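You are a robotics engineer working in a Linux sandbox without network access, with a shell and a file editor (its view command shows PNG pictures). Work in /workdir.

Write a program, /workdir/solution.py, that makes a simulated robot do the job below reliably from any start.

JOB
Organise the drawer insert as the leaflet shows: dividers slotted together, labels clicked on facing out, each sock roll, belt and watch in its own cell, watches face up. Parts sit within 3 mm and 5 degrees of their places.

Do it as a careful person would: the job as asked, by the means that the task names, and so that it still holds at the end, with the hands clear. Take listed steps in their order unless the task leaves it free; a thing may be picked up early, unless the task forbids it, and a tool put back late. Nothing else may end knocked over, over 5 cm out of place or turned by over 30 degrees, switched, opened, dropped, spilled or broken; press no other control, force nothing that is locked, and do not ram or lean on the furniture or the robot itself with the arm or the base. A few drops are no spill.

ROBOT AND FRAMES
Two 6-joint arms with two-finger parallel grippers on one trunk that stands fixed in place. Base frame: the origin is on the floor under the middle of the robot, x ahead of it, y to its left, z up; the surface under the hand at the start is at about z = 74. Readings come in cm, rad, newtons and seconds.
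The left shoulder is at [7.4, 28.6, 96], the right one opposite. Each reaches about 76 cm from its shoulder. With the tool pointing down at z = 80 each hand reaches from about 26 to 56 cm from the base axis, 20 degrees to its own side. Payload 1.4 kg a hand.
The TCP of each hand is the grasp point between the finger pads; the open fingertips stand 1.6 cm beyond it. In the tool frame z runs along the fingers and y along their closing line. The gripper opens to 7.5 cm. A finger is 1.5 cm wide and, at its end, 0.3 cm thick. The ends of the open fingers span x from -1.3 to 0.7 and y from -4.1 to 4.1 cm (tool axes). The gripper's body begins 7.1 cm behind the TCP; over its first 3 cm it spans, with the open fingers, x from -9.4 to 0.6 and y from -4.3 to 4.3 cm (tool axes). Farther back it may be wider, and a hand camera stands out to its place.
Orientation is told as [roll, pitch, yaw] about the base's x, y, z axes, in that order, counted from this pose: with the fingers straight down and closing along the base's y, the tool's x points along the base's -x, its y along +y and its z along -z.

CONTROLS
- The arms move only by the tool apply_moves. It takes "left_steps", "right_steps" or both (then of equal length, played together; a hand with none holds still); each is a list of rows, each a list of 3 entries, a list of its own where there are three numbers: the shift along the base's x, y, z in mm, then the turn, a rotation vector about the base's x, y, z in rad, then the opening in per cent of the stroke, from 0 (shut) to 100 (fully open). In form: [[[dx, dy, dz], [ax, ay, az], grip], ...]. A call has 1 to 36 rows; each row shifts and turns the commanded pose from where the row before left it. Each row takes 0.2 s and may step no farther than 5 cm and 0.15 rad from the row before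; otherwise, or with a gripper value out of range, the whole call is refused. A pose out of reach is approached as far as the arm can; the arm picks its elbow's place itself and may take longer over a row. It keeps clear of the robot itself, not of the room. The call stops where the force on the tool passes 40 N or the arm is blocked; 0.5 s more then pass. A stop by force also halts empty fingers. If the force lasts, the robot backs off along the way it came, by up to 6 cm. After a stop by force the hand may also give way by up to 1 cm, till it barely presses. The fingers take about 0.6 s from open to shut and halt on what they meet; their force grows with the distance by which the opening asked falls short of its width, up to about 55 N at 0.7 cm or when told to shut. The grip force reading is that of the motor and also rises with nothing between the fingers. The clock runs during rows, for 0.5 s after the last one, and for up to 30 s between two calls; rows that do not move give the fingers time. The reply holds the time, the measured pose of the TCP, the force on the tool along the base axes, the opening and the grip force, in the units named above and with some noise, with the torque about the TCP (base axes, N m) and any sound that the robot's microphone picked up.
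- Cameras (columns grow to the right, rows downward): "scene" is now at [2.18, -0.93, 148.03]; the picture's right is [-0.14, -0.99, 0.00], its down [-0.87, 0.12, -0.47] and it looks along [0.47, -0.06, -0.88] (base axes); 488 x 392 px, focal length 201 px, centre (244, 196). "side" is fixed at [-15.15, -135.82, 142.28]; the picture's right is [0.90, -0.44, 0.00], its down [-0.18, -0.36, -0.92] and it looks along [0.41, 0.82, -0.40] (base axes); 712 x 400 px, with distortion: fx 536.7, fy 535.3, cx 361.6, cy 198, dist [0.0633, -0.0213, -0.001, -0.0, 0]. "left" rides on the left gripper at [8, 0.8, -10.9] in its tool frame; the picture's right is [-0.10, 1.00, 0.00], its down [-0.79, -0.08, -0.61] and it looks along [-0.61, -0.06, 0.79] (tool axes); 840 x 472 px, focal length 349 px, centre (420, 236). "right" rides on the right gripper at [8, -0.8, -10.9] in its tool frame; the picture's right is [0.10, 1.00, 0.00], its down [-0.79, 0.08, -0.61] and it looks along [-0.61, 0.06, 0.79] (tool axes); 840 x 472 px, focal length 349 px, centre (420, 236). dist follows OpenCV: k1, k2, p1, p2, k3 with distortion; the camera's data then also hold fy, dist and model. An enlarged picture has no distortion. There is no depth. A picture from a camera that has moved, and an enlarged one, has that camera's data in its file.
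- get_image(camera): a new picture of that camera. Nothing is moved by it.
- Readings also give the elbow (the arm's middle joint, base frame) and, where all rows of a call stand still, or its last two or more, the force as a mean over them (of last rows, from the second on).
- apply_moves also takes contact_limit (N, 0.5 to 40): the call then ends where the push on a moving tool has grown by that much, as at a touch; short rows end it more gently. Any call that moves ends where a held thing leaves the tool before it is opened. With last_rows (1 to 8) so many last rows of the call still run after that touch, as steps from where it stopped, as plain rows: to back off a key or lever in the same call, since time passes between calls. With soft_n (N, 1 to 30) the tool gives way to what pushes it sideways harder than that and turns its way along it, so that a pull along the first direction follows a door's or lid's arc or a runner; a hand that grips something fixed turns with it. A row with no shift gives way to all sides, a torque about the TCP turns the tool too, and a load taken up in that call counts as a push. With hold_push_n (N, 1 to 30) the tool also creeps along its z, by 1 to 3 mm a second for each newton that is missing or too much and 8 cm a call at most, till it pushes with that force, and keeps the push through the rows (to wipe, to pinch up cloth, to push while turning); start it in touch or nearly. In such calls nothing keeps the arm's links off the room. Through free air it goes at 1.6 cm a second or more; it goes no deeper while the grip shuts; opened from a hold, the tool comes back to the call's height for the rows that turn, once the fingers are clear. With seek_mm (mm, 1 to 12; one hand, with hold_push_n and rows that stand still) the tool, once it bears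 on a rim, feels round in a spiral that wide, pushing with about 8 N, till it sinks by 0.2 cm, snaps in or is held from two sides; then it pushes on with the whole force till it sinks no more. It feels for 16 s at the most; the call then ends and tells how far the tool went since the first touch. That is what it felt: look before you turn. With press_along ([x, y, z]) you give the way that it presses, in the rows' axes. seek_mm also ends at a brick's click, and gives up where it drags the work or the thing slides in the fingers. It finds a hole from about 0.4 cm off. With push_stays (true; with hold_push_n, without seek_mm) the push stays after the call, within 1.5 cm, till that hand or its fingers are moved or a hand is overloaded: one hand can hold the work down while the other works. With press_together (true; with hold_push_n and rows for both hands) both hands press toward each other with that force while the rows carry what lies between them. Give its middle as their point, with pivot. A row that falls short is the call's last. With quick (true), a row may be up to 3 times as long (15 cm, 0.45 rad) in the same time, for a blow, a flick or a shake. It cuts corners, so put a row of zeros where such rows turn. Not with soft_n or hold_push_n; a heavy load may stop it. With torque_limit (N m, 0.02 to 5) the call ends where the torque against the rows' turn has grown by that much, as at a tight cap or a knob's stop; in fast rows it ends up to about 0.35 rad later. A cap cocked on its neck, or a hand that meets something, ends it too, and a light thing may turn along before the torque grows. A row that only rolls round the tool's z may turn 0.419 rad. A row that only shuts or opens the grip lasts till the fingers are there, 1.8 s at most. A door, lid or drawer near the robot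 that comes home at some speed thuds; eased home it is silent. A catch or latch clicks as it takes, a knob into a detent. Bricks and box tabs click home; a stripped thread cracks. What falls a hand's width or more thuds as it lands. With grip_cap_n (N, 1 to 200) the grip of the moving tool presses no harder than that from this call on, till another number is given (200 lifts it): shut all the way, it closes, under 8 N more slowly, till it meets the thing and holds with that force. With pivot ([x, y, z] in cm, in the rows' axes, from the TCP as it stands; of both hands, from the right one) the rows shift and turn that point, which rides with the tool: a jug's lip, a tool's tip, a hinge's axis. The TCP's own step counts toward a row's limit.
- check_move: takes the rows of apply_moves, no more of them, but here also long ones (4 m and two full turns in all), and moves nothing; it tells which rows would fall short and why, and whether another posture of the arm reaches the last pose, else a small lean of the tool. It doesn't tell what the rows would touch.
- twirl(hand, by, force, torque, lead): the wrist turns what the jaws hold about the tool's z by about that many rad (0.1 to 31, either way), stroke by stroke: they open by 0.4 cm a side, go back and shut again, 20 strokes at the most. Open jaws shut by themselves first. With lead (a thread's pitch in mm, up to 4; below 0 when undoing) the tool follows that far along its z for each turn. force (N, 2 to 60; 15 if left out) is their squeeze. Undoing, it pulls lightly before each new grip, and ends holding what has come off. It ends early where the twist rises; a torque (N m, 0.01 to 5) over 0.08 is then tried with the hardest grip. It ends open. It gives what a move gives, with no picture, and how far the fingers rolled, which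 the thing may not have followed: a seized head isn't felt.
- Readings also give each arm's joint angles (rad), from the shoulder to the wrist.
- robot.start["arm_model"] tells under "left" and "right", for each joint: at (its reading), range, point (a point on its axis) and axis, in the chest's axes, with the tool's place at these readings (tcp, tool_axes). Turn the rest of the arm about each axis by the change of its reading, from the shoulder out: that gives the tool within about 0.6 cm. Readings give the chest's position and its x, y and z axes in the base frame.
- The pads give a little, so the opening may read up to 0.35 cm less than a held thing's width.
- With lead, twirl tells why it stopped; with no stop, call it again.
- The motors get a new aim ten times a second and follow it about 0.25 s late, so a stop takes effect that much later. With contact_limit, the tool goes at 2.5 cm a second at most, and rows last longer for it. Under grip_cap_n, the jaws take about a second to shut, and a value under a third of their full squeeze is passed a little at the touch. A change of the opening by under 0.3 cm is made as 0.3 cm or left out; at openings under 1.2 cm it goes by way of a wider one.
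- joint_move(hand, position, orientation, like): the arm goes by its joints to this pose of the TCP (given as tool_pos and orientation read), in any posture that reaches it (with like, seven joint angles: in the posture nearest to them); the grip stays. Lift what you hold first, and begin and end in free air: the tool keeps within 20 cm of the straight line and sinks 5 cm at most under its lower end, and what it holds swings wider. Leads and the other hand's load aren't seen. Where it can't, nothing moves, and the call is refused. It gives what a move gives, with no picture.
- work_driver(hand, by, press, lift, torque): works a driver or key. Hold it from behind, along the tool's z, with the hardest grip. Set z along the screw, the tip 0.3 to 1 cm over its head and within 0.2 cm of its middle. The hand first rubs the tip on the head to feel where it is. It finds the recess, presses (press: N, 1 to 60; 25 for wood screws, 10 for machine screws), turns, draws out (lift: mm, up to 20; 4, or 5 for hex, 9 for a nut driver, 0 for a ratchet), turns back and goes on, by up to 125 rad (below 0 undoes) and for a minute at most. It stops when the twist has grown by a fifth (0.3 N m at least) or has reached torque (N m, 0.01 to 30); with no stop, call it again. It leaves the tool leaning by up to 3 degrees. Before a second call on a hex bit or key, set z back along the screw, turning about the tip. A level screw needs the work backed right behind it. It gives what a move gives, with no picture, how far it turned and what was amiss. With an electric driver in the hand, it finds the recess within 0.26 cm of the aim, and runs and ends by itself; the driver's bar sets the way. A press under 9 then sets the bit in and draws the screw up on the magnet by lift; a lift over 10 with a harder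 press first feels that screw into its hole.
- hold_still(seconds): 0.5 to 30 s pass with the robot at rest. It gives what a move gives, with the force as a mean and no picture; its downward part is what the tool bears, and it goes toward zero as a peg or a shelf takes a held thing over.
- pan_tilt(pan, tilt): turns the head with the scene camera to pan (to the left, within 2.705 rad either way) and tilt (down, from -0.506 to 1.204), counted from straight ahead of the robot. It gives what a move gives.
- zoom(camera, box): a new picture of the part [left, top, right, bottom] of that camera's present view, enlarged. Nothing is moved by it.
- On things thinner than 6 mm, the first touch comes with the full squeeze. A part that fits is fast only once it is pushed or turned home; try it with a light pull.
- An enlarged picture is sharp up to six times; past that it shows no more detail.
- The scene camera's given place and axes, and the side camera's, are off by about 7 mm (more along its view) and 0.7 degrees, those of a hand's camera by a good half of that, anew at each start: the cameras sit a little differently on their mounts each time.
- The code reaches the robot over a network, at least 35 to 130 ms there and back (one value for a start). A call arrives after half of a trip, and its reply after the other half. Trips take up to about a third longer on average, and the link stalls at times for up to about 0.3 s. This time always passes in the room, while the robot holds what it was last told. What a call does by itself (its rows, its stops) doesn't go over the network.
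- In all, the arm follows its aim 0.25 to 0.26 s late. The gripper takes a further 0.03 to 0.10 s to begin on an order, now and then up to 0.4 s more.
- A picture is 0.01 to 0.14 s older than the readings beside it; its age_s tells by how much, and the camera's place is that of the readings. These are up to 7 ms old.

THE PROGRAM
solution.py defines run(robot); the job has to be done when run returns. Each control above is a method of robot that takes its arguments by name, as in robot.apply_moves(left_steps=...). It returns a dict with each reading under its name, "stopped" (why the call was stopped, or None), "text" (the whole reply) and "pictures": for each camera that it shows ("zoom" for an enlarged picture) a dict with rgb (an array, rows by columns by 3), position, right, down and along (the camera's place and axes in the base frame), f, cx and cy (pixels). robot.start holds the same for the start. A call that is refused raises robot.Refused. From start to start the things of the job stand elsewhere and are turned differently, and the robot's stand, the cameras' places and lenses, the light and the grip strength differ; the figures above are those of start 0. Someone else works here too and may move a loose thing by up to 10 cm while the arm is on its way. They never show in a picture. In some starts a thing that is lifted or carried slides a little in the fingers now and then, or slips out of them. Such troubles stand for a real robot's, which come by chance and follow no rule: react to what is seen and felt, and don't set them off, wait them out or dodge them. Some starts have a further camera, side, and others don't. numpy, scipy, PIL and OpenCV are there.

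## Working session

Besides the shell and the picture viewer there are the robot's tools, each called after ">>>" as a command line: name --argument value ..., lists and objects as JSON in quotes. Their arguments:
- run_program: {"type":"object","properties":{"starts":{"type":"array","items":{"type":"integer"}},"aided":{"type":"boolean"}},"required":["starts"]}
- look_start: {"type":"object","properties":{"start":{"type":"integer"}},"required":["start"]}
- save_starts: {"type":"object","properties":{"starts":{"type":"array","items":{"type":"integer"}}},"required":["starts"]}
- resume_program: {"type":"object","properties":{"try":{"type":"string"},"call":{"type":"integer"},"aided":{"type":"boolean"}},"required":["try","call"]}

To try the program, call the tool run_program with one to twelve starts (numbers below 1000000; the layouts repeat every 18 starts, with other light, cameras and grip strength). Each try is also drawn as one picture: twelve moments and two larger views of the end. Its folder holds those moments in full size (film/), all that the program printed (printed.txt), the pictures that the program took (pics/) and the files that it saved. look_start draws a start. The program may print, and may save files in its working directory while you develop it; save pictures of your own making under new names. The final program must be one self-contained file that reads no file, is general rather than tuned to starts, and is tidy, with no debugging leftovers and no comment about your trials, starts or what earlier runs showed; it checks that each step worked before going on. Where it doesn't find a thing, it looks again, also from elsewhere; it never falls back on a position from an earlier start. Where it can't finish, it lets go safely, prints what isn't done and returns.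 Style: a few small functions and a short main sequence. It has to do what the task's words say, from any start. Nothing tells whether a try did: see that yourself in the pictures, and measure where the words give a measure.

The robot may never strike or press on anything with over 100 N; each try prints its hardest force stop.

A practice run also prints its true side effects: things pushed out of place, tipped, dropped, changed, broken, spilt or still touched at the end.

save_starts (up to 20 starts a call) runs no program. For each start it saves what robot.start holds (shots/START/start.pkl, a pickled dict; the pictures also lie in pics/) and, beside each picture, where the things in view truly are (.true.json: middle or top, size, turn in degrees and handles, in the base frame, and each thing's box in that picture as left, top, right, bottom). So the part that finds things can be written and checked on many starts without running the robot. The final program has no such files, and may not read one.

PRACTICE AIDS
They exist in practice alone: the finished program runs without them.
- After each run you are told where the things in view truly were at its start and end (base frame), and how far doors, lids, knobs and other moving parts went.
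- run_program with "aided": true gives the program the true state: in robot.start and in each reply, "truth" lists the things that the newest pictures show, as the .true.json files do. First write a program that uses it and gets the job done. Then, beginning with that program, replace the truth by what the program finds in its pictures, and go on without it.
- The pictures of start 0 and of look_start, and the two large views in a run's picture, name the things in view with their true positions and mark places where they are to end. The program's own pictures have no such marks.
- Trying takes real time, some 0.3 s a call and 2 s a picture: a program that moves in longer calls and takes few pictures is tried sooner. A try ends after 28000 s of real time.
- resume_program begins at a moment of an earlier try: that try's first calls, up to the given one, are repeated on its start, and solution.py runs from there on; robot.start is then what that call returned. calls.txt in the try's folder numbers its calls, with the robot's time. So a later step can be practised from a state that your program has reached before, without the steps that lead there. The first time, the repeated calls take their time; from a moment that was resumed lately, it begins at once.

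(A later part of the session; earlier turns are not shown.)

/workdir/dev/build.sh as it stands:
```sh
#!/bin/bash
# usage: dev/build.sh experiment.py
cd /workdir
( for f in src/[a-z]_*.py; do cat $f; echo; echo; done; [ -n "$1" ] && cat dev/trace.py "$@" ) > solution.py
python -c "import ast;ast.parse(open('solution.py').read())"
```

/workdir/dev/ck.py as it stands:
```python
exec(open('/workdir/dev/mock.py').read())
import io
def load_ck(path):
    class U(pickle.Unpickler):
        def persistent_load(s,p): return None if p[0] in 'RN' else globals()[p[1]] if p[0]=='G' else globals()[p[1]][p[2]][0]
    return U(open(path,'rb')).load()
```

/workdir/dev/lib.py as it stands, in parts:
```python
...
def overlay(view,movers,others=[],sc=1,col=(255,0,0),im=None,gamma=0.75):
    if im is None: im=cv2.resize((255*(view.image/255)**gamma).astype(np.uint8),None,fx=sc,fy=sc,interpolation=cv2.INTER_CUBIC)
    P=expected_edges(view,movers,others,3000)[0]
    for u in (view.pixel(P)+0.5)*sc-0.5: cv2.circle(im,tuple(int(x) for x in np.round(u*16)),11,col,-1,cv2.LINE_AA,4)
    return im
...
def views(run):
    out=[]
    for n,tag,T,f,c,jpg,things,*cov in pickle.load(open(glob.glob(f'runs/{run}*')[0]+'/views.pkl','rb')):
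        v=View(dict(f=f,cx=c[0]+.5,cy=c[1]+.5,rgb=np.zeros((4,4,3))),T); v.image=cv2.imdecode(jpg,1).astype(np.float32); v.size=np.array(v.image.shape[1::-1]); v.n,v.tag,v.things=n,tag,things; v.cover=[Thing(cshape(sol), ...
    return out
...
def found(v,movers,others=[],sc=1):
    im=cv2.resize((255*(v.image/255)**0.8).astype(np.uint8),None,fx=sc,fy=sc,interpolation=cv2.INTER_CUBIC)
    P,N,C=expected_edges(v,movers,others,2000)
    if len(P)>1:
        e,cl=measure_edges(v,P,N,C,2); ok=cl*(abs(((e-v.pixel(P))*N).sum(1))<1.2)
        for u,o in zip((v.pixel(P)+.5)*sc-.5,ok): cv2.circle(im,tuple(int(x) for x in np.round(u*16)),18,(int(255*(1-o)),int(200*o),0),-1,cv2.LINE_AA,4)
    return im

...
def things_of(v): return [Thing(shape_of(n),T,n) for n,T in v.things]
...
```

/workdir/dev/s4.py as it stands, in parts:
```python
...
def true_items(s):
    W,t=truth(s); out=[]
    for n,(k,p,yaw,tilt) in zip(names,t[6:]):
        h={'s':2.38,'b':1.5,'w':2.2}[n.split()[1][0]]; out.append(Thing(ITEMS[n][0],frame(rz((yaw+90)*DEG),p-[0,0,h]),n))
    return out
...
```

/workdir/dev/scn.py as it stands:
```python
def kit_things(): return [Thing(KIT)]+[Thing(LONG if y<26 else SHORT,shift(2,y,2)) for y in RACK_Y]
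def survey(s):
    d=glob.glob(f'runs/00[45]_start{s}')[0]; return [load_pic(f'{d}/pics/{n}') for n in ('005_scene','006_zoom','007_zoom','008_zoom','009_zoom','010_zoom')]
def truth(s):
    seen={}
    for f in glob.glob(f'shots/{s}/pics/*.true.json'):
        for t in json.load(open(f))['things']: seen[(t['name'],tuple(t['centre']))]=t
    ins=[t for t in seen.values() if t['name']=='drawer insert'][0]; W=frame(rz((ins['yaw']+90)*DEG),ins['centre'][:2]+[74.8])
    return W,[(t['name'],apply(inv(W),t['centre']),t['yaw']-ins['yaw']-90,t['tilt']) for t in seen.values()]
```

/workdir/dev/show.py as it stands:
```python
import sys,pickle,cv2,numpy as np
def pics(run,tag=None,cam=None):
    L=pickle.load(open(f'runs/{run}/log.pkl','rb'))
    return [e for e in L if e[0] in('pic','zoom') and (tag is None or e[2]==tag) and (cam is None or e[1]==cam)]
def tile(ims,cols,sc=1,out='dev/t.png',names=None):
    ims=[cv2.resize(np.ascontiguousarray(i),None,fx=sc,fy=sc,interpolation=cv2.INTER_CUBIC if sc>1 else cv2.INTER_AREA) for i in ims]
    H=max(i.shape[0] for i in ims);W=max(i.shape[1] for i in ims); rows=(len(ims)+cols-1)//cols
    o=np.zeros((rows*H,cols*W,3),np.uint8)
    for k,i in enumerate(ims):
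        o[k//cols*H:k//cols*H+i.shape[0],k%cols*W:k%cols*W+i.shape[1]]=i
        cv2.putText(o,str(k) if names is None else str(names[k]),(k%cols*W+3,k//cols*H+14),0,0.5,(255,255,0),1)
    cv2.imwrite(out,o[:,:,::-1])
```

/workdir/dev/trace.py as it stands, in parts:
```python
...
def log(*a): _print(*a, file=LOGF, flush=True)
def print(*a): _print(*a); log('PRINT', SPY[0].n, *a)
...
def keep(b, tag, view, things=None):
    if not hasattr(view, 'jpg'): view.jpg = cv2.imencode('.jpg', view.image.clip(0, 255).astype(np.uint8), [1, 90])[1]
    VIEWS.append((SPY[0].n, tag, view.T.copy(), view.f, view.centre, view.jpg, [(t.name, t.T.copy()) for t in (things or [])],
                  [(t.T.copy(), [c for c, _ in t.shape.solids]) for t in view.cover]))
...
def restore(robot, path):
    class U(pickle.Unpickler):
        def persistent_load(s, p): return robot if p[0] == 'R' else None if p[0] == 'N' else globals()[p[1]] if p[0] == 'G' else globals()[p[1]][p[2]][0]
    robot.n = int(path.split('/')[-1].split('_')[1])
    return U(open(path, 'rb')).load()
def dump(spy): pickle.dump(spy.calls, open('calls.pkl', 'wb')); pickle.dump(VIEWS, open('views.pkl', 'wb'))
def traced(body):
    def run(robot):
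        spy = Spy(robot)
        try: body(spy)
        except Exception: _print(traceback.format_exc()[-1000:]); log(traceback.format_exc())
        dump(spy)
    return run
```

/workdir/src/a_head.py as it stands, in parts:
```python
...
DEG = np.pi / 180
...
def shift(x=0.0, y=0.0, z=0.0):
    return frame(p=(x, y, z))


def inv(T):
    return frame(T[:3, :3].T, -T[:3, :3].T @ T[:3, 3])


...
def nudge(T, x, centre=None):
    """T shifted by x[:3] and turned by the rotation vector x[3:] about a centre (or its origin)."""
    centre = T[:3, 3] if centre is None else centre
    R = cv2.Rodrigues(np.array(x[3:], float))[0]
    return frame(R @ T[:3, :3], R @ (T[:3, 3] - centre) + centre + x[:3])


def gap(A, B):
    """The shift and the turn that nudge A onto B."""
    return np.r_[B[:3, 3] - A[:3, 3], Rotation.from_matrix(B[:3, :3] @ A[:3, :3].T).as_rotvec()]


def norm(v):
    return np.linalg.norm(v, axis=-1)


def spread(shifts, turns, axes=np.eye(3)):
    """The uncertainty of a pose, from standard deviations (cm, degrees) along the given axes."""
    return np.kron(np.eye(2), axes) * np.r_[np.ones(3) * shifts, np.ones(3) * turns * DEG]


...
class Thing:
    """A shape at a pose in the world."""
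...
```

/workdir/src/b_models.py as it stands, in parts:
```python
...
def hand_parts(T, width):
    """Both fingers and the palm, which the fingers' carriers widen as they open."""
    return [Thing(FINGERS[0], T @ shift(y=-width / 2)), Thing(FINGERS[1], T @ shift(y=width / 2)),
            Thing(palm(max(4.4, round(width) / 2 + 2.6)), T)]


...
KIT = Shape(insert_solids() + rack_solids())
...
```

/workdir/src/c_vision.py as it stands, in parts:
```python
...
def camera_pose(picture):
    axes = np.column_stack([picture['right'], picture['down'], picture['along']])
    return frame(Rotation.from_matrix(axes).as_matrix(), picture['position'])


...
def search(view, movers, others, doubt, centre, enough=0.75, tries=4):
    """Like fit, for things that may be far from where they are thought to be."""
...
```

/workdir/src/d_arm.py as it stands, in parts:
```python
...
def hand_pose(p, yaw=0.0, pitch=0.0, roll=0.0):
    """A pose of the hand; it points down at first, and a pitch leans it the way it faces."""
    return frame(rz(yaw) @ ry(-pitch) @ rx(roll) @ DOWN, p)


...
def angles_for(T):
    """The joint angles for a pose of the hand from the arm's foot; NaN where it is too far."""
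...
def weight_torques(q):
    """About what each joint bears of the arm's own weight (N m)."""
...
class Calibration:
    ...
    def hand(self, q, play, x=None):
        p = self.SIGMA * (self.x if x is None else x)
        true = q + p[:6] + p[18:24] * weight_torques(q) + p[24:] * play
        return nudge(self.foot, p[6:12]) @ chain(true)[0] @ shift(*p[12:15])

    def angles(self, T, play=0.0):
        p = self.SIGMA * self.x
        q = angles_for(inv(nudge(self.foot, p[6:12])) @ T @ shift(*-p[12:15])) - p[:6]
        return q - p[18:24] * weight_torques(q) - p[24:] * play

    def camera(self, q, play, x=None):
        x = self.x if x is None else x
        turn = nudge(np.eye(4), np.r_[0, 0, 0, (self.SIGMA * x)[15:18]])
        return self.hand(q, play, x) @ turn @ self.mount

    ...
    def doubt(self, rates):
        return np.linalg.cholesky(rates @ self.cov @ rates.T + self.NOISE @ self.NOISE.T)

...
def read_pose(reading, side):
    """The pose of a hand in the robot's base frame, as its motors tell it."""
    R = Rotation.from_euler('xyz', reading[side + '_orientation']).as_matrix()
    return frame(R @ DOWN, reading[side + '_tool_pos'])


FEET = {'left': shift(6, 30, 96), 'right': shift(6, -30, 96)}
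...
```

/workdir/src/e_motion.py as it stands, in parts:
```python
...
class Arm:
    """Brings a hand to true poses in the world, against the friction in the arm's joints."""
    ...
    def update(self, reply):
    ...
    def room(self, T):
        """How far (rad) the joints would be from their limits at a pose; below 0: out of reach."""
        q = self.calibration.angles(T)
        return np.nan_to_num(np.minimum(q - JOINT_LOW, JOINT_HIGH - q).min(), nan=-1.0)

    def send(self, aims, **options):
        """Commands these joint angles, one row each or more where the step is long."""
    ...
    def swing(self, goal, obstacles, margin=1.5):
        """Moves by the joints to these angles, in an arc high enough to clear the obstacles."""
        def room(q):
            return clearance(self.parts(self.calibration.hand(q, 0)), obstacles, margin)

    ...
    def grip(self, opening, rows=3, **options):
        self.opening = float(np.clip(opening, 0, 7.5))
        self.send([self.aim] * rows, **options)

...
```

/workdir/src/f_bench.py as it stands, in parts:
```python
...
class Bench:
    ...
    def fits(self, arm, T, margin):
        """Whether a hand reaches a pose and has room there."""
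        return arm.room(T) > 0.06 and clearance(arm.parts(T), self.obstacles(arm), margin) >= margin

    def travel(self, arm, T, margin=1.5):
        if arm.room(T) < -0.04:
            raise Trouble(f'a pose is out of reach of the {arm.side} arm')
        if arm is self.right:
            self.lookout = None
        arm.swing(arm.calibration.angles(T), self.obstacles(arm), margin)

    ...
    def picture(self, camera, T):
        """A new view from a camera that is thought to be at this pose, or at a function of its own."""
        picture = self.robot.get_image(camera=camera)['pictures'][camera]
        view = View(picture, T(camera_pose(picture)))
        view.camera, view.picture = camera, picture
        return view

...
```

View /workdir/dev/t.png

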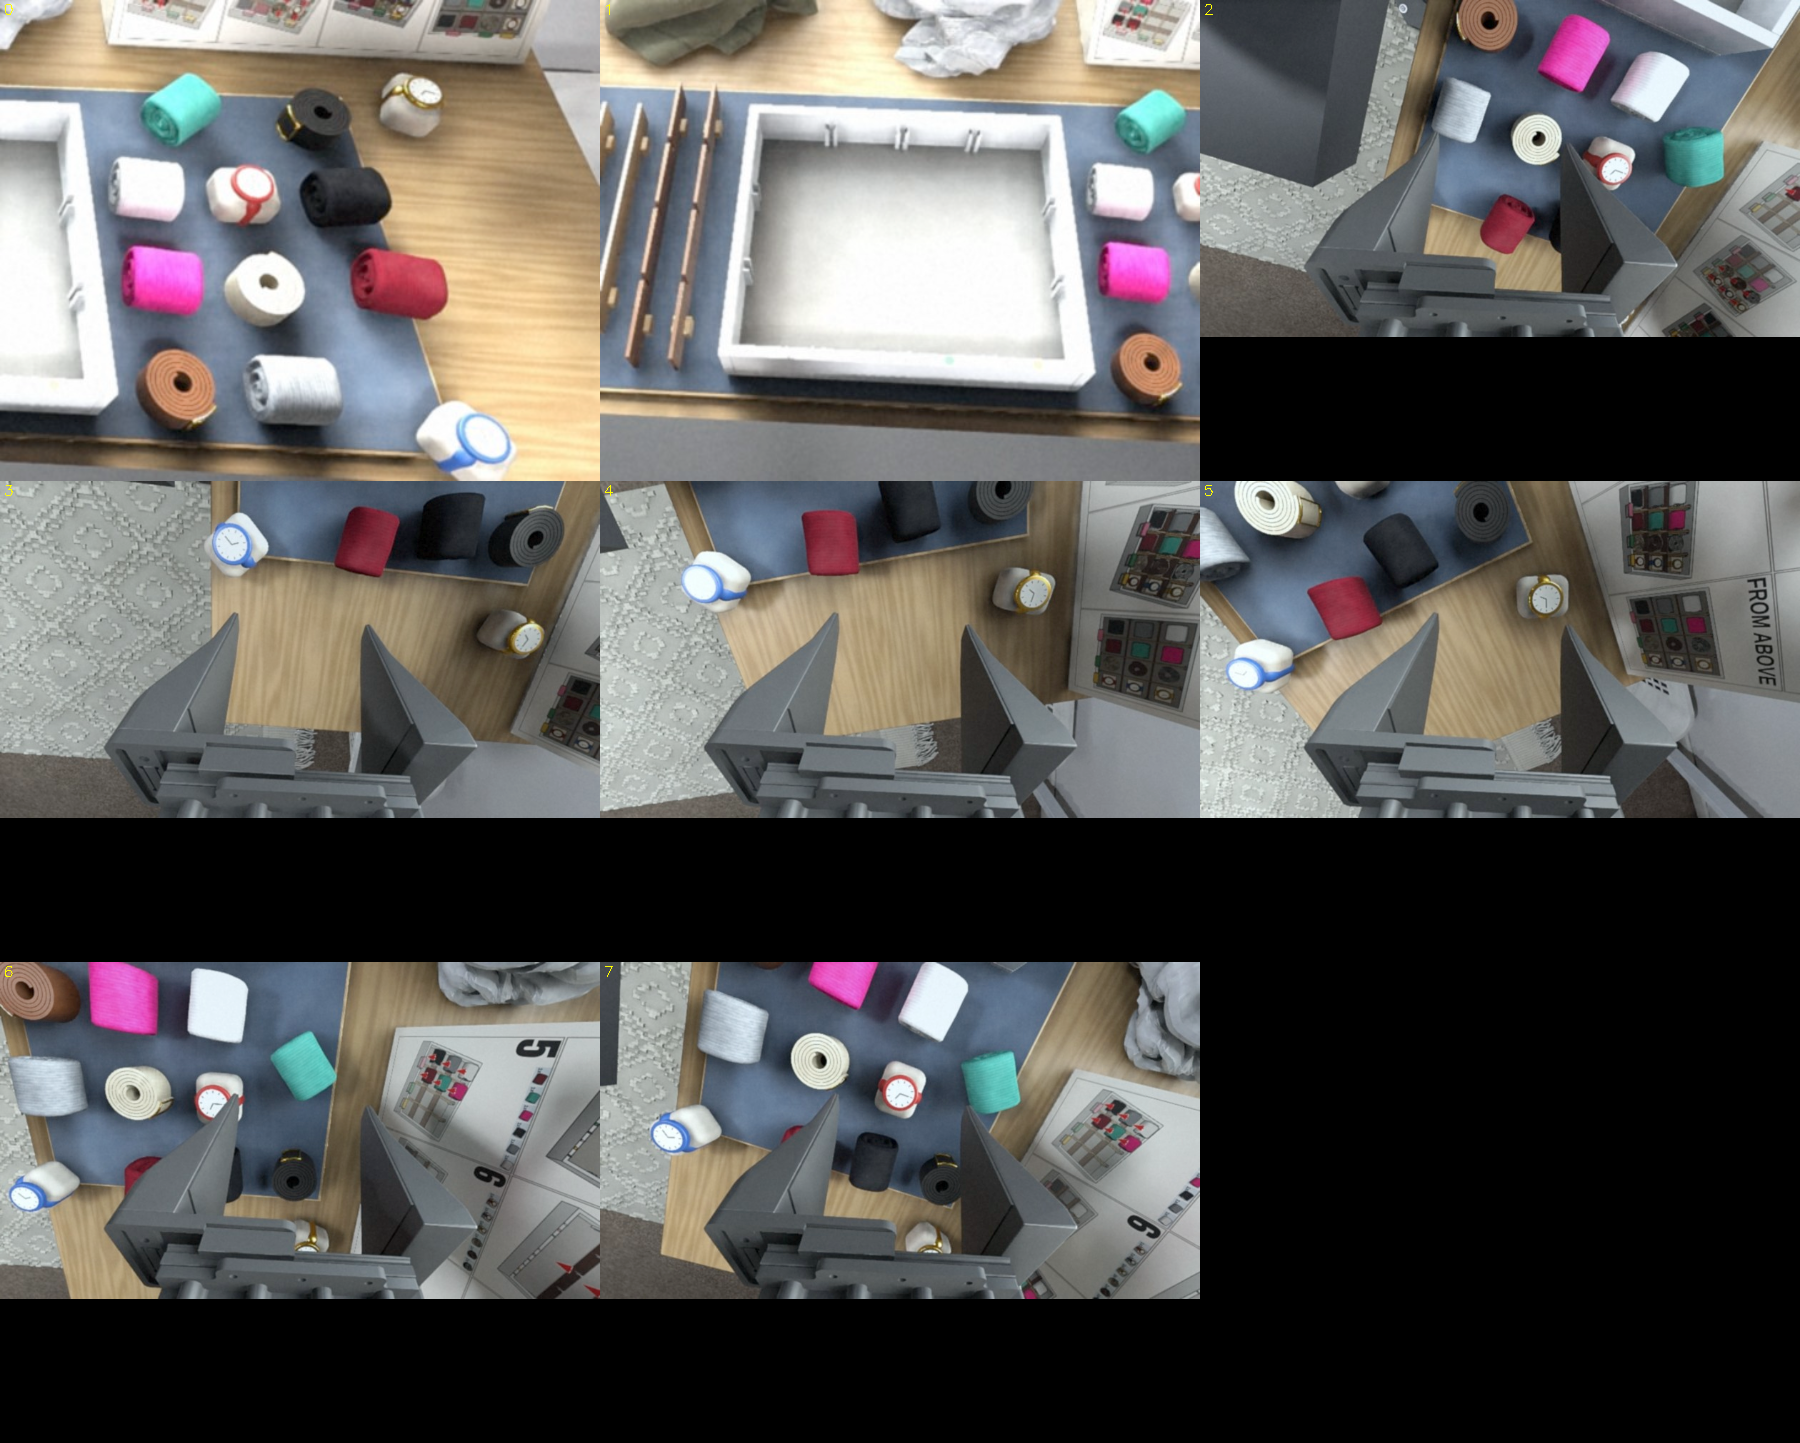

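```bash
cd /workdir; cat > dev/c3.py <<'E'
exec(open('/workdir/dev/lib.py').read())
D=[]
for f in sorted(glob.glob('runs/*/calls.pkl')):
  if len(sys.argv)>1 and not any(a in f for a in sys.argv[1:]): continue
  C=pickle.load(open(f,'rb'))
  for s in ('left','right'):
    q=None
    for n,name,kw,r in C:
        if s+'_tool_pos' not in r: continue
        T=inv(FEET[s])@read_pose(r,s); q2=angles_for(T); rows=kw.get(s+'_steps')
        if q is not None and rows and len(rows)<=3 and r[s+'_grasp_force']<1 and g<1:
            U=T0
            for row in rows: U=nudge(U,np.r_[np.array(row[0])/10,row[1]])
            da=(angles_for(U)-q)/DEG; dq=(q2-q)/DEG
            D.append(np.r_[q[2],da[2],dq[2],q[1],q[3]])
        q,T0,g=q2,T,r[s+'_grasp_force']
D=np.array(D); D=D[np.isfinite(D).all(1)]
for lo,hi in zip([.4,.65,.75,.9,1.1,1.4,1.8],[.65,.75,.9,1.1,1.4,1.8,3]):
    m=(D[:,0]>lo)&(D[:,0]<=hi); ex=(abs(D[m,2])-np.maximum(D[m,1]*np.sign(D[m,2]),0)).clip(0)
    if m.sum(): print(lo,hi,m.sum(),'excess pct50/90/max',np.percentile(ex,[50,90,100]))
E
python dev/c3.py; python - <<'E'
import pickle
C=pickle.load(open('/workdir/runs/019_start18/calls.pkl','rb'))
print(C[78][3]['text'])
E
```

```text
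0.4 0.65 46 excess pct50/90/max [0.31 1.49 1.96]
0.65 0.75 15 excess pct50/90/max [0.08 1.09 1.69]
0.75 0.9 1 excess pct50/90/max [0.37 0.37 0.37]
0.9 1.1 4 excess pct50/90/max [0.37 0.77 0.82]
1.1 1.4 7 excess pct50/90/max [0.36 0.65 0.88]
1.4 1.8 29 excess pct50/90/max [0.07 0.27 0.6 ]
1.8 3 216 excess pct50/90/max [0.02 0.25 0.63]
time: 228.4
left_tool_pos: [13.01, 54.78, 99.92]
left_orientation: [0.0, 0.003, 1.223]
left_wrist_force: [0.8, -0.3, -2.8]
left_mean force: [0.63, 0.63, -2.03]
left_torque: [0.05, 0.0, -0.04]
left_width: 7.5
left_grasp_force: 0.0
left_joint angles: [-1.285, 0.115, 0.0, 1.628, 1.401, 1.571, -0.061]
left_elbow: [7.4, 34.8, 122.19]
right_tool_pos: [54.01, -55.34, 80.83]
right_orientation: [-0.037, -0.269, -0.448]
right_wrist_force: [-2.7, 1.7, -1.0]
right_mean force: [-4.37, 2.47, -0.86]
right_torque: [0.02, -0.05, 0.03]
right_width: 6.58
right_grasp_force: 0.0
right_joint angles: [-0.475, 1.23, 0.0, 0.565, 1.075, 1.602, -0.024]
right_elbow: [29.9, -42.29, 104.82]
right joints allow a turn about the tool's z of: [2.094, -2.094]
chest position: [0.01, -0.0, 95.99]
chest axes: [[1.0, 0.0, 0.0], [0.0, 1.0, 0.0], [0.0, 0.0, 1.0]]
head pan, tilt: [0.051, 1.0]
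```

```bash
cd /workdir; cat > dev/x8.py <<'E'
def body(robot):
    arm = Arm(robot, 'right')
    for elbow in (0.55, 0.7, 0.9, 1.2):
        best = min((abs(np.nan_to_num(angles_for(hand_pose((r, 0, -11), 0, 20 * DEG))[2], nan=9) - elbow), r) for r in np.arange(35, 65, 0.1))[1]
        q = angles_for(hand_pose((best, 0, -11), 0, 20 * DEG))
        arm.swing(q, [])
        def rec(): return '%.1f/%.2f' % ((arm.q - q)[2] / DEG, arm.reply['right_tool_pos'][2] - 85)
        out = [rec()]
        for k in range(6): arm.update(robot.hold_still(seconds=0.5)); out.append(rec())
        print(elbow, best, 'hold', *out); out = []
        for k in range(6): arm.send([arm.aim]); out.append(rec())
        print('   zero', *out); out = []
        for k in range(4): arm.send([arm.aim] * 8); out.append(rec())
        for k in range(4): arm.grip(3 if k % 2 == 0 else 7, 1); out.append(rec())
        print('   long, grip', *out); out = []
        for k in range(8): arm.send([arm.aim + np.array([0, 0, .2, -.2, 0, 0]) * DEG * (1 if k < 4 else -1)] * 2); out.append(rec())
        print('   steps', *out)
run = traced(body)
E
dev/build.sh dev/x8.py
```

```text
(no output)
```

>>> run_program --starts '[33]'

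```text
start 33: the program ran to its end; ended at 136 s after 116 calls; force stops 0; side effects: none; picture: runs/020_start33/film.png
truly, at the start (base frame, cm): drawer insert middle [50.5, 6.0, 78.0], turned -90.0 degrees; long divider middle [52.5, 26.5, 76.8], turned 0.0 degrees; long divider middle [52.5, 30.3, 76.8], turned 0.0 degrees; short divider middle [52.5, 34.1, 76.8], turned 0.0 degrees; short divider middle [52.5, 37.9, 76.8], turned 0.0 degrees; short divider middle [52.5, 41.7, 76.8], turned 0.0 degrees; sock roll middle [56.9, -16.0, 77.2], turned -96.0 degrees; sock roll middle [39.5, -24.8, 77.2], turned -90.0 degrees; sock roll middle [56.9, -33.6, 77.2], turned -84.0 degrees; sock roll middle [48.2, -16.0, 77.2], turned -96.0 degrees; sock roll middle [64.9, -27.8, 77.2], turned 92.0 degrees; sock roll middle [48.2, -33.6, 77.2], turned -84.0 degrees; coiled belt middle [66.1, -36.9, 76.3], turned -39.0 degrees; coiled belt middle [39.7, -17.6, 76.3], turned -1.0 degrees; coiled belt middle [48.2, -24.8, 76.3], turned 130.0 degrees; padded watch middle [68.4, -10.2, 77.0], turned 119.0 degrees
truly, at the end (base frame, cm): drawer insert middle [50.5, 6.0, 78.0], turned -90.0 degrees; long divider middle [52.5, 26.5, 76.8], turned 0.0 degrees; long divider middle [52.5, 30.3, 76.8], turned 0.0 degrees; short divider middle [52.5, 34.1, 76.8], turned 0.0 degrees; short divider middle [52.5, 37.9, 76.8], turned 0.0 degrees; short divider middle [52.5, 41.7, 76.8], turned 0.0 degrees; sock roll middle [56.9, -16.0, 77.2], turned -96.0 degrees; sock roll middle [39.5, -24.8, 77.2], turned -90.0 degrees; sock roll middle [56.9, -33.6, 77.2], turned -84.0 degrees; sock roll middle [48.2, -16.0, 77.2], turned -96.0 degrees; sock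 roll middle [64.9, -27.8, 77.2], turned 92.0 degrees; sock roll middle [48.2, -33.6, 77.2], turned -84.0 degrees; coiled belt middle [66.1, -36.9, 76.3], turned -39.0 degrees; coiled belt middle [39.7, -17.6, 76.3], turned -1.0 degrees; coiled belt middle [48.2, -24.8, 76.3], turned 130.0 degrees; padded watch middle [68.4, -10.2, 77.0], turned 119.0 degrees
0.55 55.40000000000029 hold -2.5/0.05 -2.5/0.05 -2.5/0.05 -2.5/0.05 -2.5/0.05 -2.5/0.05 -2.5/0.05
   zero -2.5/0.05 -2.5/0.05 -2.5/0.05 -2.5/0.05 -2.5/0.05 -2.5/0.05
   long, grip -2.5/0.05 -2.5/0.05 -2.5/0.05 -2.5/0.05 -1.8/-0.43 -1.4/-0.49 -0.6/-0.73 -0.6/-0.73
   steps -0.6/-0.73 0.4/-1.30 -0.1/-1.22 1.8/-1.70 1.8/-1.69 1.6/-1.65 0.7/-1.25 0.7/-1.25
0.7 54.60000000000028 hold 0.5/-0.51 0.0/-0.52 0.0/-0.52 0.0/-0.52 0.0/-0.52 0.0/-0.52 0.0/-0.52
   zero 0.0/-0.52 0.0/-0.52 0.0/-0.52 0.0/-0.52 0.0/-0.52 0.0/-0.52
   long, grip 0.0/-0.52 0.0/-0.52 0.0/-0.52 0.0/-0.52 0.1/-0.52 0.3/-0.53 0.4/-0.53 0.3/-0.53
   steps 0.3/-0.53 0.3/-0.54 0.5/-0.62 0.4/-0.64 0.9/-0.73 0.9/-0.72 0.9/-0.59 0.3/-0.53
0.9 53.10000000000026 hold -0.7/-0.28 -0.7/-0.28 -0.7/-0.28 -0.7/-0.28 -0.7/-0.28 -0.7/-0.28 -0.7/-0.28
   zero -0.7/-0.28 -0.7/-0.28 -0.7/-0.28 -0.7/-0.28 -0.7/-0.28 -0.7/-0.28
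   long, grip -0.7/-0.28 -0.7/-0.28 -0.7/-0.28 -0.7/-0.28 -0.7/-0.28 -0.7/-0.29 -0.4/-0.27 -0.7/-0.28
   steps -0.6/-0.29 0.1/-0.47 0.1/-0.47 0.5/-0.47 0.8/-0.54 0.8/-0.52 0.9/-0.53 0.2/-0.29
1.2 50.00000000000021 hold -0.3/-0.12 -0.3/-0.12 -0.3/-0.12 -0.3/-0.12 -0.3/-0.12 -0.3/-0.12 -0.3/-0.12
   zero -0.3/-0.12 -0.3/-0.12 -0.3/-0.12 -0.3/-0.12 -0.3/-0.12 -0.3/-0.12
   long, grip -0.3/-0.12 -0.3/-0.12 -0.3/-0.12 -0.3/-0.12 -0.1/-0.11 -0.1/-0.11 -0.1/-0.11 -0.1/-0.11
   steps 0.0/-0.09 0.1/-0.15 0.1/-0.17 0.4/-0.23 0.4/-0.20 0.4/-0.21 0.4/-0.22 0.4/-0.21
```

```bash
cd /workdir; grep "^look" runs/019_start18/log.txt | cut -c1-130 | tail -16; cat > dev/v2.py <<'E'
exec(open('/workdir/dev/lib.py').read())
V=[v for v in views(sys.argv[1]) if v.tag==sys.argv[2] and v.n in map(int,sys.argv[3:])]
print([v.n for v in V])
ims=[]
for v in V:
    th=things_of(v)
    ims.append(found(v,[Thing(KIT)]+th if v.tag=='look' else th,[] if v.tag=='look' else [Thing(KIT)]))
tile(ims,2)
E
python dev/v2.py 019 look 70 162 304 435
```

```text
look 44 left share 0.60 at [-8.85 -4.02 12.93] moved [ 0.   -0.01 -0.  ] [0.02 0.02 0.02] t 0.1
look 46 left share 0.69 at [ 0.07 -0.19 13.04] moved [ 0.03 -0.03  0.03] [-0.05 -0.06  0.05] t 0.1
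look 48 left share 0.67 at [-4.16 15.88 11.91] moved [-0.07 -0.1  -0.05] [-0.02  0.09  0.1 ] t 0.1
look 54 right share 0.98 at [ -6.88 -30.79  16.09] moved [-0.11  0.01 -0.05] [-0.08 -0.09 -0.01] t 0.1
look 56 right share 0.00 at [ -7.86 -48.75  16.2 ] moved [0. 0. 0.] [0. 0. 0.] t 0.0
look 58 right share 0.00 at [  3.74 -48.72  16.22] moved [0. 0. 0.] [0. 0. 0.] t 0.0
look 60 right share 0.00 at [ 12.67 -48.41  16.33] moved [0. 0. 0.] [0. 0. 0.] t 0.0
look 62 right share 0.00 at [ 14.94 -28.91  15.92] moved [0. 0. 0.] [0. 0. 0.] t 0.0
look 64 right share 1.00 at [  6.1  -30.58  15.95] moved [-0.02  0.01 -0.05] [0.04 0.11 0.02] t 0.1
look 70 right share 0.06 at [ 17.82 -49.54   8.98] moved [0. 0. 0.] [0. 0. 0.] t 0.1
look 163 right share 0.83 at [-14.52 -43.22   9.55] moved [ 0.04  0.03 -0.01] [-0.03  0.01  0.01] t 0.1
look 233 right share 0.92 at [-14.56 -43.39   9.77] moved [ 0.    0.03 -0.  ] [ 0.02  0.01 -0.02] t 0.1
look 284 right share 0.76 at [-14.41 -43.1    9.62] moved [ 0.    0.01 -0.02] [ 0.18  0.03 -0.03] t 0.1
look 307 right share 0.86 at [ -1.93 -42.08   9.53] moved [ 0.01 -0.02  0.02] [-0.03 -0.04  0.  ] t 0.1
look 376 right share 0.55 at [ -1.66 -41.52   9.59] moved [-0.02  0.03  0.  ] [0.02 0.01 0.01] t 0.1
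look 434 right share 0.71 at [-11.17 -21.9    9.68] moved [-0.   -0.01  0.02] [ 0.01  0.04 -0.01] t 0.1
[70]
```

```bash
cd /workdir; cat > dev/v3.py <<'E'
exec(open('/workdir/dev/lib.py').read())
V=views('019')
ims=[]
for v in V:
    if v.tag=='look' and v.n in (58,70): ims.append(overlay(v,[Thing(KIT)]+things_of(v)))
    if v.tag=='refine' and v.n in (70,434): ims.append(overlay(v,things_of(v)))
tile(ims,2)
E
python dev/v3.py
```

```text
(no output)
```

View /workdir/dev/t.png

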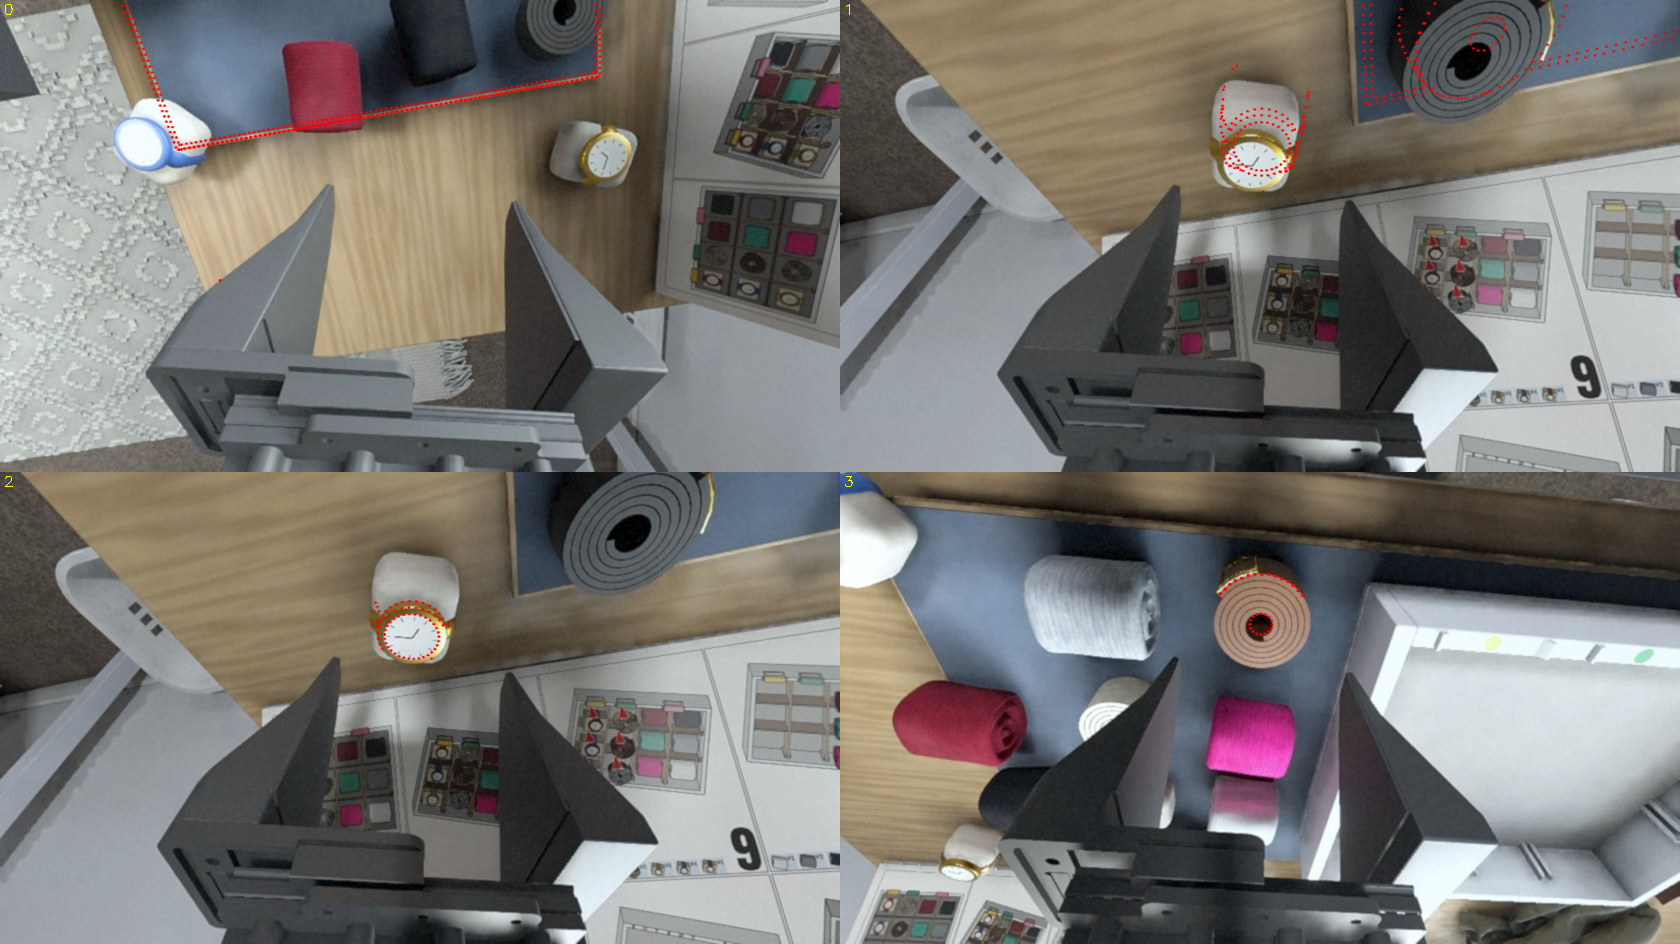

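```bash
cd /workdir; cat > dev/k1.py <<'E'
exec(open('/workdir/dev/ck.py').read())
b=load_ck(glob.glob('runs/019_start18/ck_64*')[0]); c=b.right.calibration
print('p',(c.SIGMA*c.x)[:6]/DEG,(c.SIGMA*c.x)[6:15],(c.SIGMA*c.x)[18:24]/DEG,(c.SIGMA*c.x)[24:]/DEG)
print('sd',np.sqrt(np.diag(c.cov)))
for q,play,rates,cam,info in c.sightings: print(q,weight_torques(q)[1:5],gap(c.camera(q,play),cam)*[1,1,1,57,57,57])
C={n:r for n,_,_,r in pickle.load(open('runs/019_start18/calls.pkl','rb'))}
V=[v for v in views('019') if v.tag=='look' and v.n in(56,58,60,62,70)]
for v in V:
    q=angles_for(inv(FEET['right'])@read_pose(C[v.n-1],'right')); rates=c.rates(q,0); d=c.doubt(rates)
    kit=[Thing(KIT)]; oth=[i for i in b.items]
    sh,info=search(v,kit,oth,spread(.5,.7),v.T[:3,3])
    print(v.n,q,weight_torques(q)[1:5],'doubt',norm(d)*[1,1,1,57,57,57],'share %.2f'%sh,gap(v.T,inv(kit[0].T)@v.T)*[1,1,1,57,57,57])
print(C[69]['text'])
E
python dev/k1.py
```

```text
p [-0.7  -0.51  0.43  3.96  1.99 -1.68] [ 1.5  -0.97 -0.11 -0.01 -0.01 -0.    0.11  0.   -0.14] [ 0.    0.04  0.04  0.55  0.26 -0.06] [-0.16 -0.05  0.01 -0.02 -0.03 -0.06]
sd [0.51 0.14 0.14 0.12 0.03 0.17 0.04 0.03 0.1  0.06 0.07 0.85 0.3  0.39 0.67 0.13 0.18 0.93 1.   0.28 0.62 0.24 0.59 1.   0.19 0.23 0.18 0.29 0.38 0.27]
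[ 0.66  0.21  1.71  0.98 -0.05 -0.22] [7.59 5.77 0.36 0.02] [-0.07  0.04 -0.   -0.11 -0.11 -0.08]
[ 0.45  0.    1.92  1.08 -0.08 -0.66] [5.61 5.6  0.19 0.  ] [-0.    0.04  0.02 -0.02  0.03 -0.09]
[0.69 0.22 1.9  0.56 0.2  0.53] [ 7.79  5.89  0.71 -0.09] [ 0.03 -0.02  0.02  0.    0.05  0.02]
[ 0.75  0.34  1.8   1.09 -0.42 -1.3 ] [ 7.91  5.01 -0.15  0.21] [ 0.01 -0.02  0.01  0.    0.1   0.09]
[0.15 0.41 1.71 1.05 0.12 0.59] [ 8.59  5.09 -0.1  -0.04] [ 0.04 -0.    0.02 -0.01  0.02 -0.03]
[1.01 0.26 1.92 0.61 0.19 0.66] [ 7.87  5.63  0.55 -0.07] [-0.01 -0.07 -0.01  0.04  0.07  0.08]
[ 0.85  0.28  1.93  0.49 -0.4  -0.74] [8.11 5.71 0.69 0.19] [ 0.    0.04 -0.    0.04 -0.01  0.09]
[ 0.62  0.26  2.02  0.91 -0.15  0.81] [ 6.99  4.72 -0.13  0.16] [ 0.01  0.03  0.02 -0.06 -0.08 -0.05]
[-0.53  0.16  2.04  1.13  0.2  -0.71] [ 6.06  4.62 -0.4  -0.18] [-0.1  -0.02 -0.04  0.08 -0.1  -0.15]
[-0.36  0.58  1.47  1.25  0.25 -0.88] [ 9.78  4.97 -0.31 -0.22] [-0.02 -0.    0.01  0.01  0.02  0.01]
56 [-1.01  0.57  1.49  1.33  0.14 -0.48] [ 9.52  4.79 -0.49 -0.13] doubt [0.08 0.08 0.08 0.19 0.12 0.09] share 0.95 [ 0.1   0.25  0.12 -0.15  0.44  0.  ]
58 [-0.82  0.75  1.18  1.35  0.25 -0.94] [11.1   5.12 -0.28 -0.23] doubt [0.08 0.08 0.09 0.19 0.14 0.09] share 0.96 [-0.12  0.42  0.07 -0.64  0.03 -0.07]
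60 [-0.7   0.88  0.95  1.31  0.31 -1.34] [12.2   5.43 -0.01 -0.28] doubt [0.08 0.08 0.12 0.2  0.18 0.09] share 0.95 [-0.1   0.52  0.13 -0.58  0.17 -0.04]
62 [-0.27  0.78  1.14  1.27  0.31 -1.24] [11.47  5.31 -0.1  -0.28] doubt [0.06 0.07 0.09 0.16 0.17 0.09] share 0.98 [ 0.11 -0.   -0.15  0.18  0.81  0.05]
70 [-0.46  1.16  0.58  1.15 -0.01  0.15] [13.87  5.79  0.37  0.02] doubt [0.08 0.07 0.14 0.17 0.21 0.09] share 0.76 [-1.63  0.42  0.7   0.56  0.36  0.29]
time: 215.4
left_tool_pos: [13.01, 54.78, 99.92]
left_orientation: [0.0, 0.003, 1.223]
left_wrist_force: [1.2, 0.4, -2.4]
left_torque: [0.03, 0.0, 0.01]
left_width: 7.5
left_grasp_force: 0.0
left_joint angles: [-1.285, 0.115, 0.0, 1.628, 1.401, 1.571, -0.061]
left_elbow: [7.4, 34.8, 122.19]
right_tool_pos: [53.35, -54.37, 83.94]
right_orientation: [-0.046, -0.251, -0.303]
right_wrist_force: [-6.2, 5.1, -0.5]
right_torque: [0.04, -0.1, -0.01]
right_width: 7.0
right_grasp_force: 0.0
right_joint angles: [-0.461, 1.162, 0.0, 0.578, 1.147, 1.576, -0.152]
right_elbow: [29.52, -41.71, 106.49]
right joints allow a turn about the tool's z of: [2.269, -1.92]
chest position: [0.01, -0.0, 95.99]
chest axes: [[1.0, 0.0, 0.0], [0.0, 1.0, 0.0], [0.0, 0.0, 1.0]]
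head pan, tilt: [0.051, 1.0]
```

```bash
cd /workdir; cat > dev/k2.py <<'E'
__name__='x'; exec(open('/workdir/dev/s4.py').read()); exec(open('/workdir/dev/ck.py').read())
b=load_ck(glob.glob('runs/019_start18/ck_64*')[0]); c=b.right.calibration
C={n:r for n,_,_,r in pickle.load(open('runs/019_start18/calls.pkl','rb'))}
V=[v for v in views('019') if v.tag=='look' and v.n in(54,56,58,60,62,64,70)]; ims=[]
for v in V:
    q=angles_for(inv(FEET['right'])@read_pose(C[v.n-1],'right'))
    for rep in range(2 if v.n==70 else 1):
        kit=[Thing(KIT)]+true_items(0); 
        sh,info=search(v,kit,[],spread(.6,1.5),v.T[:3,3],0.9,4)
        X=inv(kit[0].T); d=gap(v.T,X@v.T)
        print(v.n,q,'share %.2f'%sh,d*[1,1,1,57,57,57],'sd',np.sqrt(np.diag(np.linalg.inv(info+1e-3*np.eye(6))))*[1,1,1,57,57,57],'tip',gap(c.hand(q,0),X@c.hand(q,0))[:3])
    if v.n in (60,70): ims.append(overlay(v,kit))
print(C[69]['right_tool_pos'],C[70].get('right_tool_pos'),C[70].get('text')[:300])
tile(ims,2)
E
python dev/k2.py; ls runs/019_start18/pics | head -50 | tail -12; cat runs/019_start18/pics/*070*.json
```

```text
54 [-0.53  0.16  2.04  1.13  0.2  -0.71] share 0.70 [ 0.22  0.06  0.1  -0.18  0.34  0.12] sd [0.04 0.06 0.03 0.1  0.08 0.04] tip [0.15 0.02 0.1 ]
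56 [-1.01  0.57  1.49  1.33  0.14 -0.48] share 0.67 [ 0.2   0.12 -0.1   0.15  0.55  0.01] sd [0.08 0.08 0.06 0.15 0.15 0.04] tip [ 0.07  0.16 -0.12]
58 [-0.82  0.75  1.18  1.35  0.25 -0.94] share 0.73 [ 0.34  0.36 -0.16 -0.51  0.82 -0.08] sd [0.06 0.1  0.02 0.21 0.11 0.04] tip [ 0.14  0.25 -0.12]
60 [-0.7   0.88  0.95  1.31  0.31 -1.34] share 0.64 [ 0.25  0.27 -0.2  -0.1   0.82 -0.27] sd [0.06 0.09 0.04 0.18 0.11 0.04] tip [ 0.04  0.26 -0.18]
62 [-0.27  0.78  1.14  1.27  0.31 -1.24] share 0.63 [-0.19  0.35 -0.16 -0.52  0.26  0.08] sd [0.05 0.06 0.03 0.11 0.09 0.04] tip [-0.24  0.23 -0.13]
64 [-0.36  0.58  1.47  1.25  0.25 -0.88] share 0.65 [ 0.03  0.29 -0.05 -0.51  0.04 -0.09] sd [0.05 0.07 0.02 0.13 0.1  0.04] tip [ 0.02  0.17 -0.02]
70 [-0.46  1.16  0.58  1.15 -0.01  0.15] share 0.61 [-1.14  0.53 -0.58  0.61 -0.43  0.53] sd [0.05 0.07 0.03 0.18 0.18 0.11] tip [-1.04  0.72 -0.53]
70 [-0.46  1.16  0.58  1.15 -0.01  0.15] share 0.63 [-1.19  0.62 -0.59  0.37 -0.61  0.42] sd [0.05 0.07 0.03 0.19 0.18 0.12] tip [-1.07  0.75 -0.51]
[53.35, -54.37, 83.94] None taken
054_left.json
054_left.png
058_left.json
058_left.png
060_left.json
060_left.png
063_left.json
063_left.png
065_left.json
065_left.png
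070_zoom.json
070_zoom.png
{"position": [2.81, 0.37, 148.59], "right": [0.0499, -0.9988, 0.0], "down": [-0.8402, -0.042, -0.5407], "along": [0.54, 0.027, -0.8412], "f": 723.0, "cx": -145.5, "cy": 80.3, "age_s": 0.107}
```

```bash
cd /workdir; cat > dev/k3.py <<'E'
__name__='x'; exec(open('/workdir/dev/s4.py').read()); exec(open('/workdir/dev/ck.py').read())
b=load_ck(glob.glob('runs/019_start18/ck_64*')[0])
for a in b.arms:
    c=a.calibration; p=c.SIGMA*c.x; true=inv(shift(35.5,-4,74.8))@FEET[a.side]
    print(a.side,'head foot err',gap(true,c.foot)*[1,1,1,57,57,57],'final foot err',gap(true,nudge(c.foot,p[6:12]))*[1,1,1,57,57,57],'zero',p[:6]/DEG,'sag',p[18:24]/DEG,'play',p[24:]/DEG)
C={n:r for n,_,_,r in pickle.load(open('runs/019_start18/calls.pkl','rb'))}
c=b.right.calibration
for n in (59,69,71,77,120,140):
    T=read_pose(C[n],'right'); q=angles_for(inv(FEET['right'])@T); print(n,q,'read W',T[:3,3]-[35.5,-4,74.8],'cal',c.hand(q,0)[:3,3], np.array(C[n]['right_joint angles']))
E
python dev/k3.py; python - <<'E'
import pickle
s=pickle.load(open('/workdir/shots/0/start.pkl','rb'))
for k,v in s['arm_model']['right'].items(): print(k,v)
E
```

```text
left head foot err [ 0.47  0.91 -0.39  0.    0.   -0.16] final foot err [-0.66 -0.03  0.03  0.1  -0.99 -0.32] zero [ 0.3   0.49 -0.08 -1.86  0.18 -0.14] sag [0.   0.01 0.07 0.5  0.67 0.05] play [-0.16 -0.02  0.   -0.01 -0.08 -0.04]
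right head foot err [ 0.31  0.91 -0.39  0.    0.   -0.16] final foot err [ 1.8  -0.06 -0.5  -0.39 -0.49 -0.24] zero [-0.7  -0.51  0.43  3.96  1.99 -1.68] sag [ 0.    0.04  0.04  0.55  0.26 -0.06] play [-0.16 -0.05  0.01 -0.02 -0.03 -0.06]
59 [-0.7   0.88  0.95  1.31  0.31 -1.34] read W [ 12.1  -48.99  15.81] cal [ 12.72 -48.28  16.19] [-0.7   0.88  0.    0.95  1.31  1.26  1.34]
69 [-0.46  1.16  0.58  1.15 -0.01  0.15] read W [ 17.85 -50.37   9.14] cal [ 17.74 -49.67   8.93] [-0.46  1.16  0.    0.58  1.15  1.58 -0.15]
71 [-0.47  1.24  0.57  1.07 -0.02  0.03] read W [ 18.64 -51.15   5.57] cal [ 18.56 -50.45   5.35] [-0.47  1.24  0.    0.56  1.07  1.59 -0.03]
77 [-0.47  1.23  0.6   1.05 -0.03  0.03] read W [ 18.38 -51.1    5.27] cal [ 18.3  -50.39   5.06] [-0.47  1.23  0.    0.59  1.05  1.6  -0.03]
120 [-0.47  1.23  0.63  1.01 -0.03  0.03] read W [ 18.77 -50.92   4.57] cal [ 18.68 -50.23   4.34] [-0.47  1.23  0.    0.63  1.01  1.6  -0.03]
140 [-0.47  1.26  0.66  0.97 -0.03  0.03] read W [ 18.37 -50.8    2.34] cal [ 18.29 -50.11   2.15] [-0.47  1.25  0.    0.66  0.97  1.6  -0.03]
at [-0.0295, 0.07191, 0.0, 1.75824, 1.29032, 1.56067, -0.04136]
range [[-2.58309, 3.01942], [-1.53589, 2.05949], [0.0, 0.0], [0.03491, 3.05433], [-1.53589, 1.53589], [0.03491, 3.10669], [-2.05949, 2.05949]]
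point [[6.0, -30.0, -4.09], [8.0, -30.06, 0.0], [8.0, -30.06, 0.0], [9.89, -30.11, 26.33], [35.1, -30.85, 25.85], [39.21, -30.98, 18.54], [35.34, -30.83, 14.92]]
axis [[0.0, 0.0, 1.0], [0.0294, 0.9996, 0.0], [0.0, 0.0, 0.0], [0.0294, 0.9996, 0.0], [0.0294, 0.9996, 0.0], [-0.9993, 0.0294, -0.0212], [0.0215, 0.0094, -0.9997]]
slides [False, False, False, False, False, False, False]
tcp [31.22, -30.76, 1.73]
tool_axes [[-0.9997, -0.0119, -0.0216], [-0.0121, 0.9999, 0.0092], [0.0215, 0.0094, -0.9997]]
```

```bash
cd /workdir; cat > dev/x9.py <<'E'
def body(robot):
    bench = restore(robot, '/workdir/runs/019_start18/ck_64_surveyed.pkl')
    arm = bench.right; rng = np.random.default_rng(1)
    def shot(T, tag):
        bench.travel(arm, T, 2)
        v = bench.picture('right', lambda _: arm.calibration.camera(arm.q, arm.play)); v.cover = hand_parts(v.T @ inv(arm.calibration.mount), arm.width)
        keep(None, tag, v); log('shot', robot.n, tag, arm.q, arm.play)
        DATA.append((robot.n, arm.q, arm.play, camera_pose(v.picture)))
    DATA = []
    for lean, z in ((30, 9), (20, 9), (14, 9), (12, 9), (20, 9)):
        for yaw in (-21, -60):
            T = hand_pose((17.5, -49.6, z), yaw * DEG, lean * DEG)
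            if arm.room(T) > 0.02: shot(T, 'far')
    for lo, hi in ((0.52, 0.65), (0.65, 0.9), (0.9, 1.3), (1.3, 1.9), (1.9, 2.6)):
        got = []
        while len(got) < 7:
            T = hand_pose(rng.uniform((-12, -20, 9), (16, 40, 16)), rng.uniform(-1.2, 2.6), rng.uniform(-.3, .75), rng.uniform(-.2, .2))
            if arm.room(T) < 0.06 or not lo < arm.calibration.angles(T)[2] < hi: continue
            C = T @ arm.calibration.mount; aim = C[:3, 3] - C[:3, 2] * C[2, 3] / C[2, 2]
            if abs(aim[0]) < 14 and -16 < aim[1] < 36 and bench.fits(arm, T, 3): got.append(T)
        for T in got: shot(T, 'cal')
    pickle.dump(DATA, open('data.pkl', 'wb'))
run = traced(body)
E
dev/build.sh dev/x9.py
```

```text
(no output)
```

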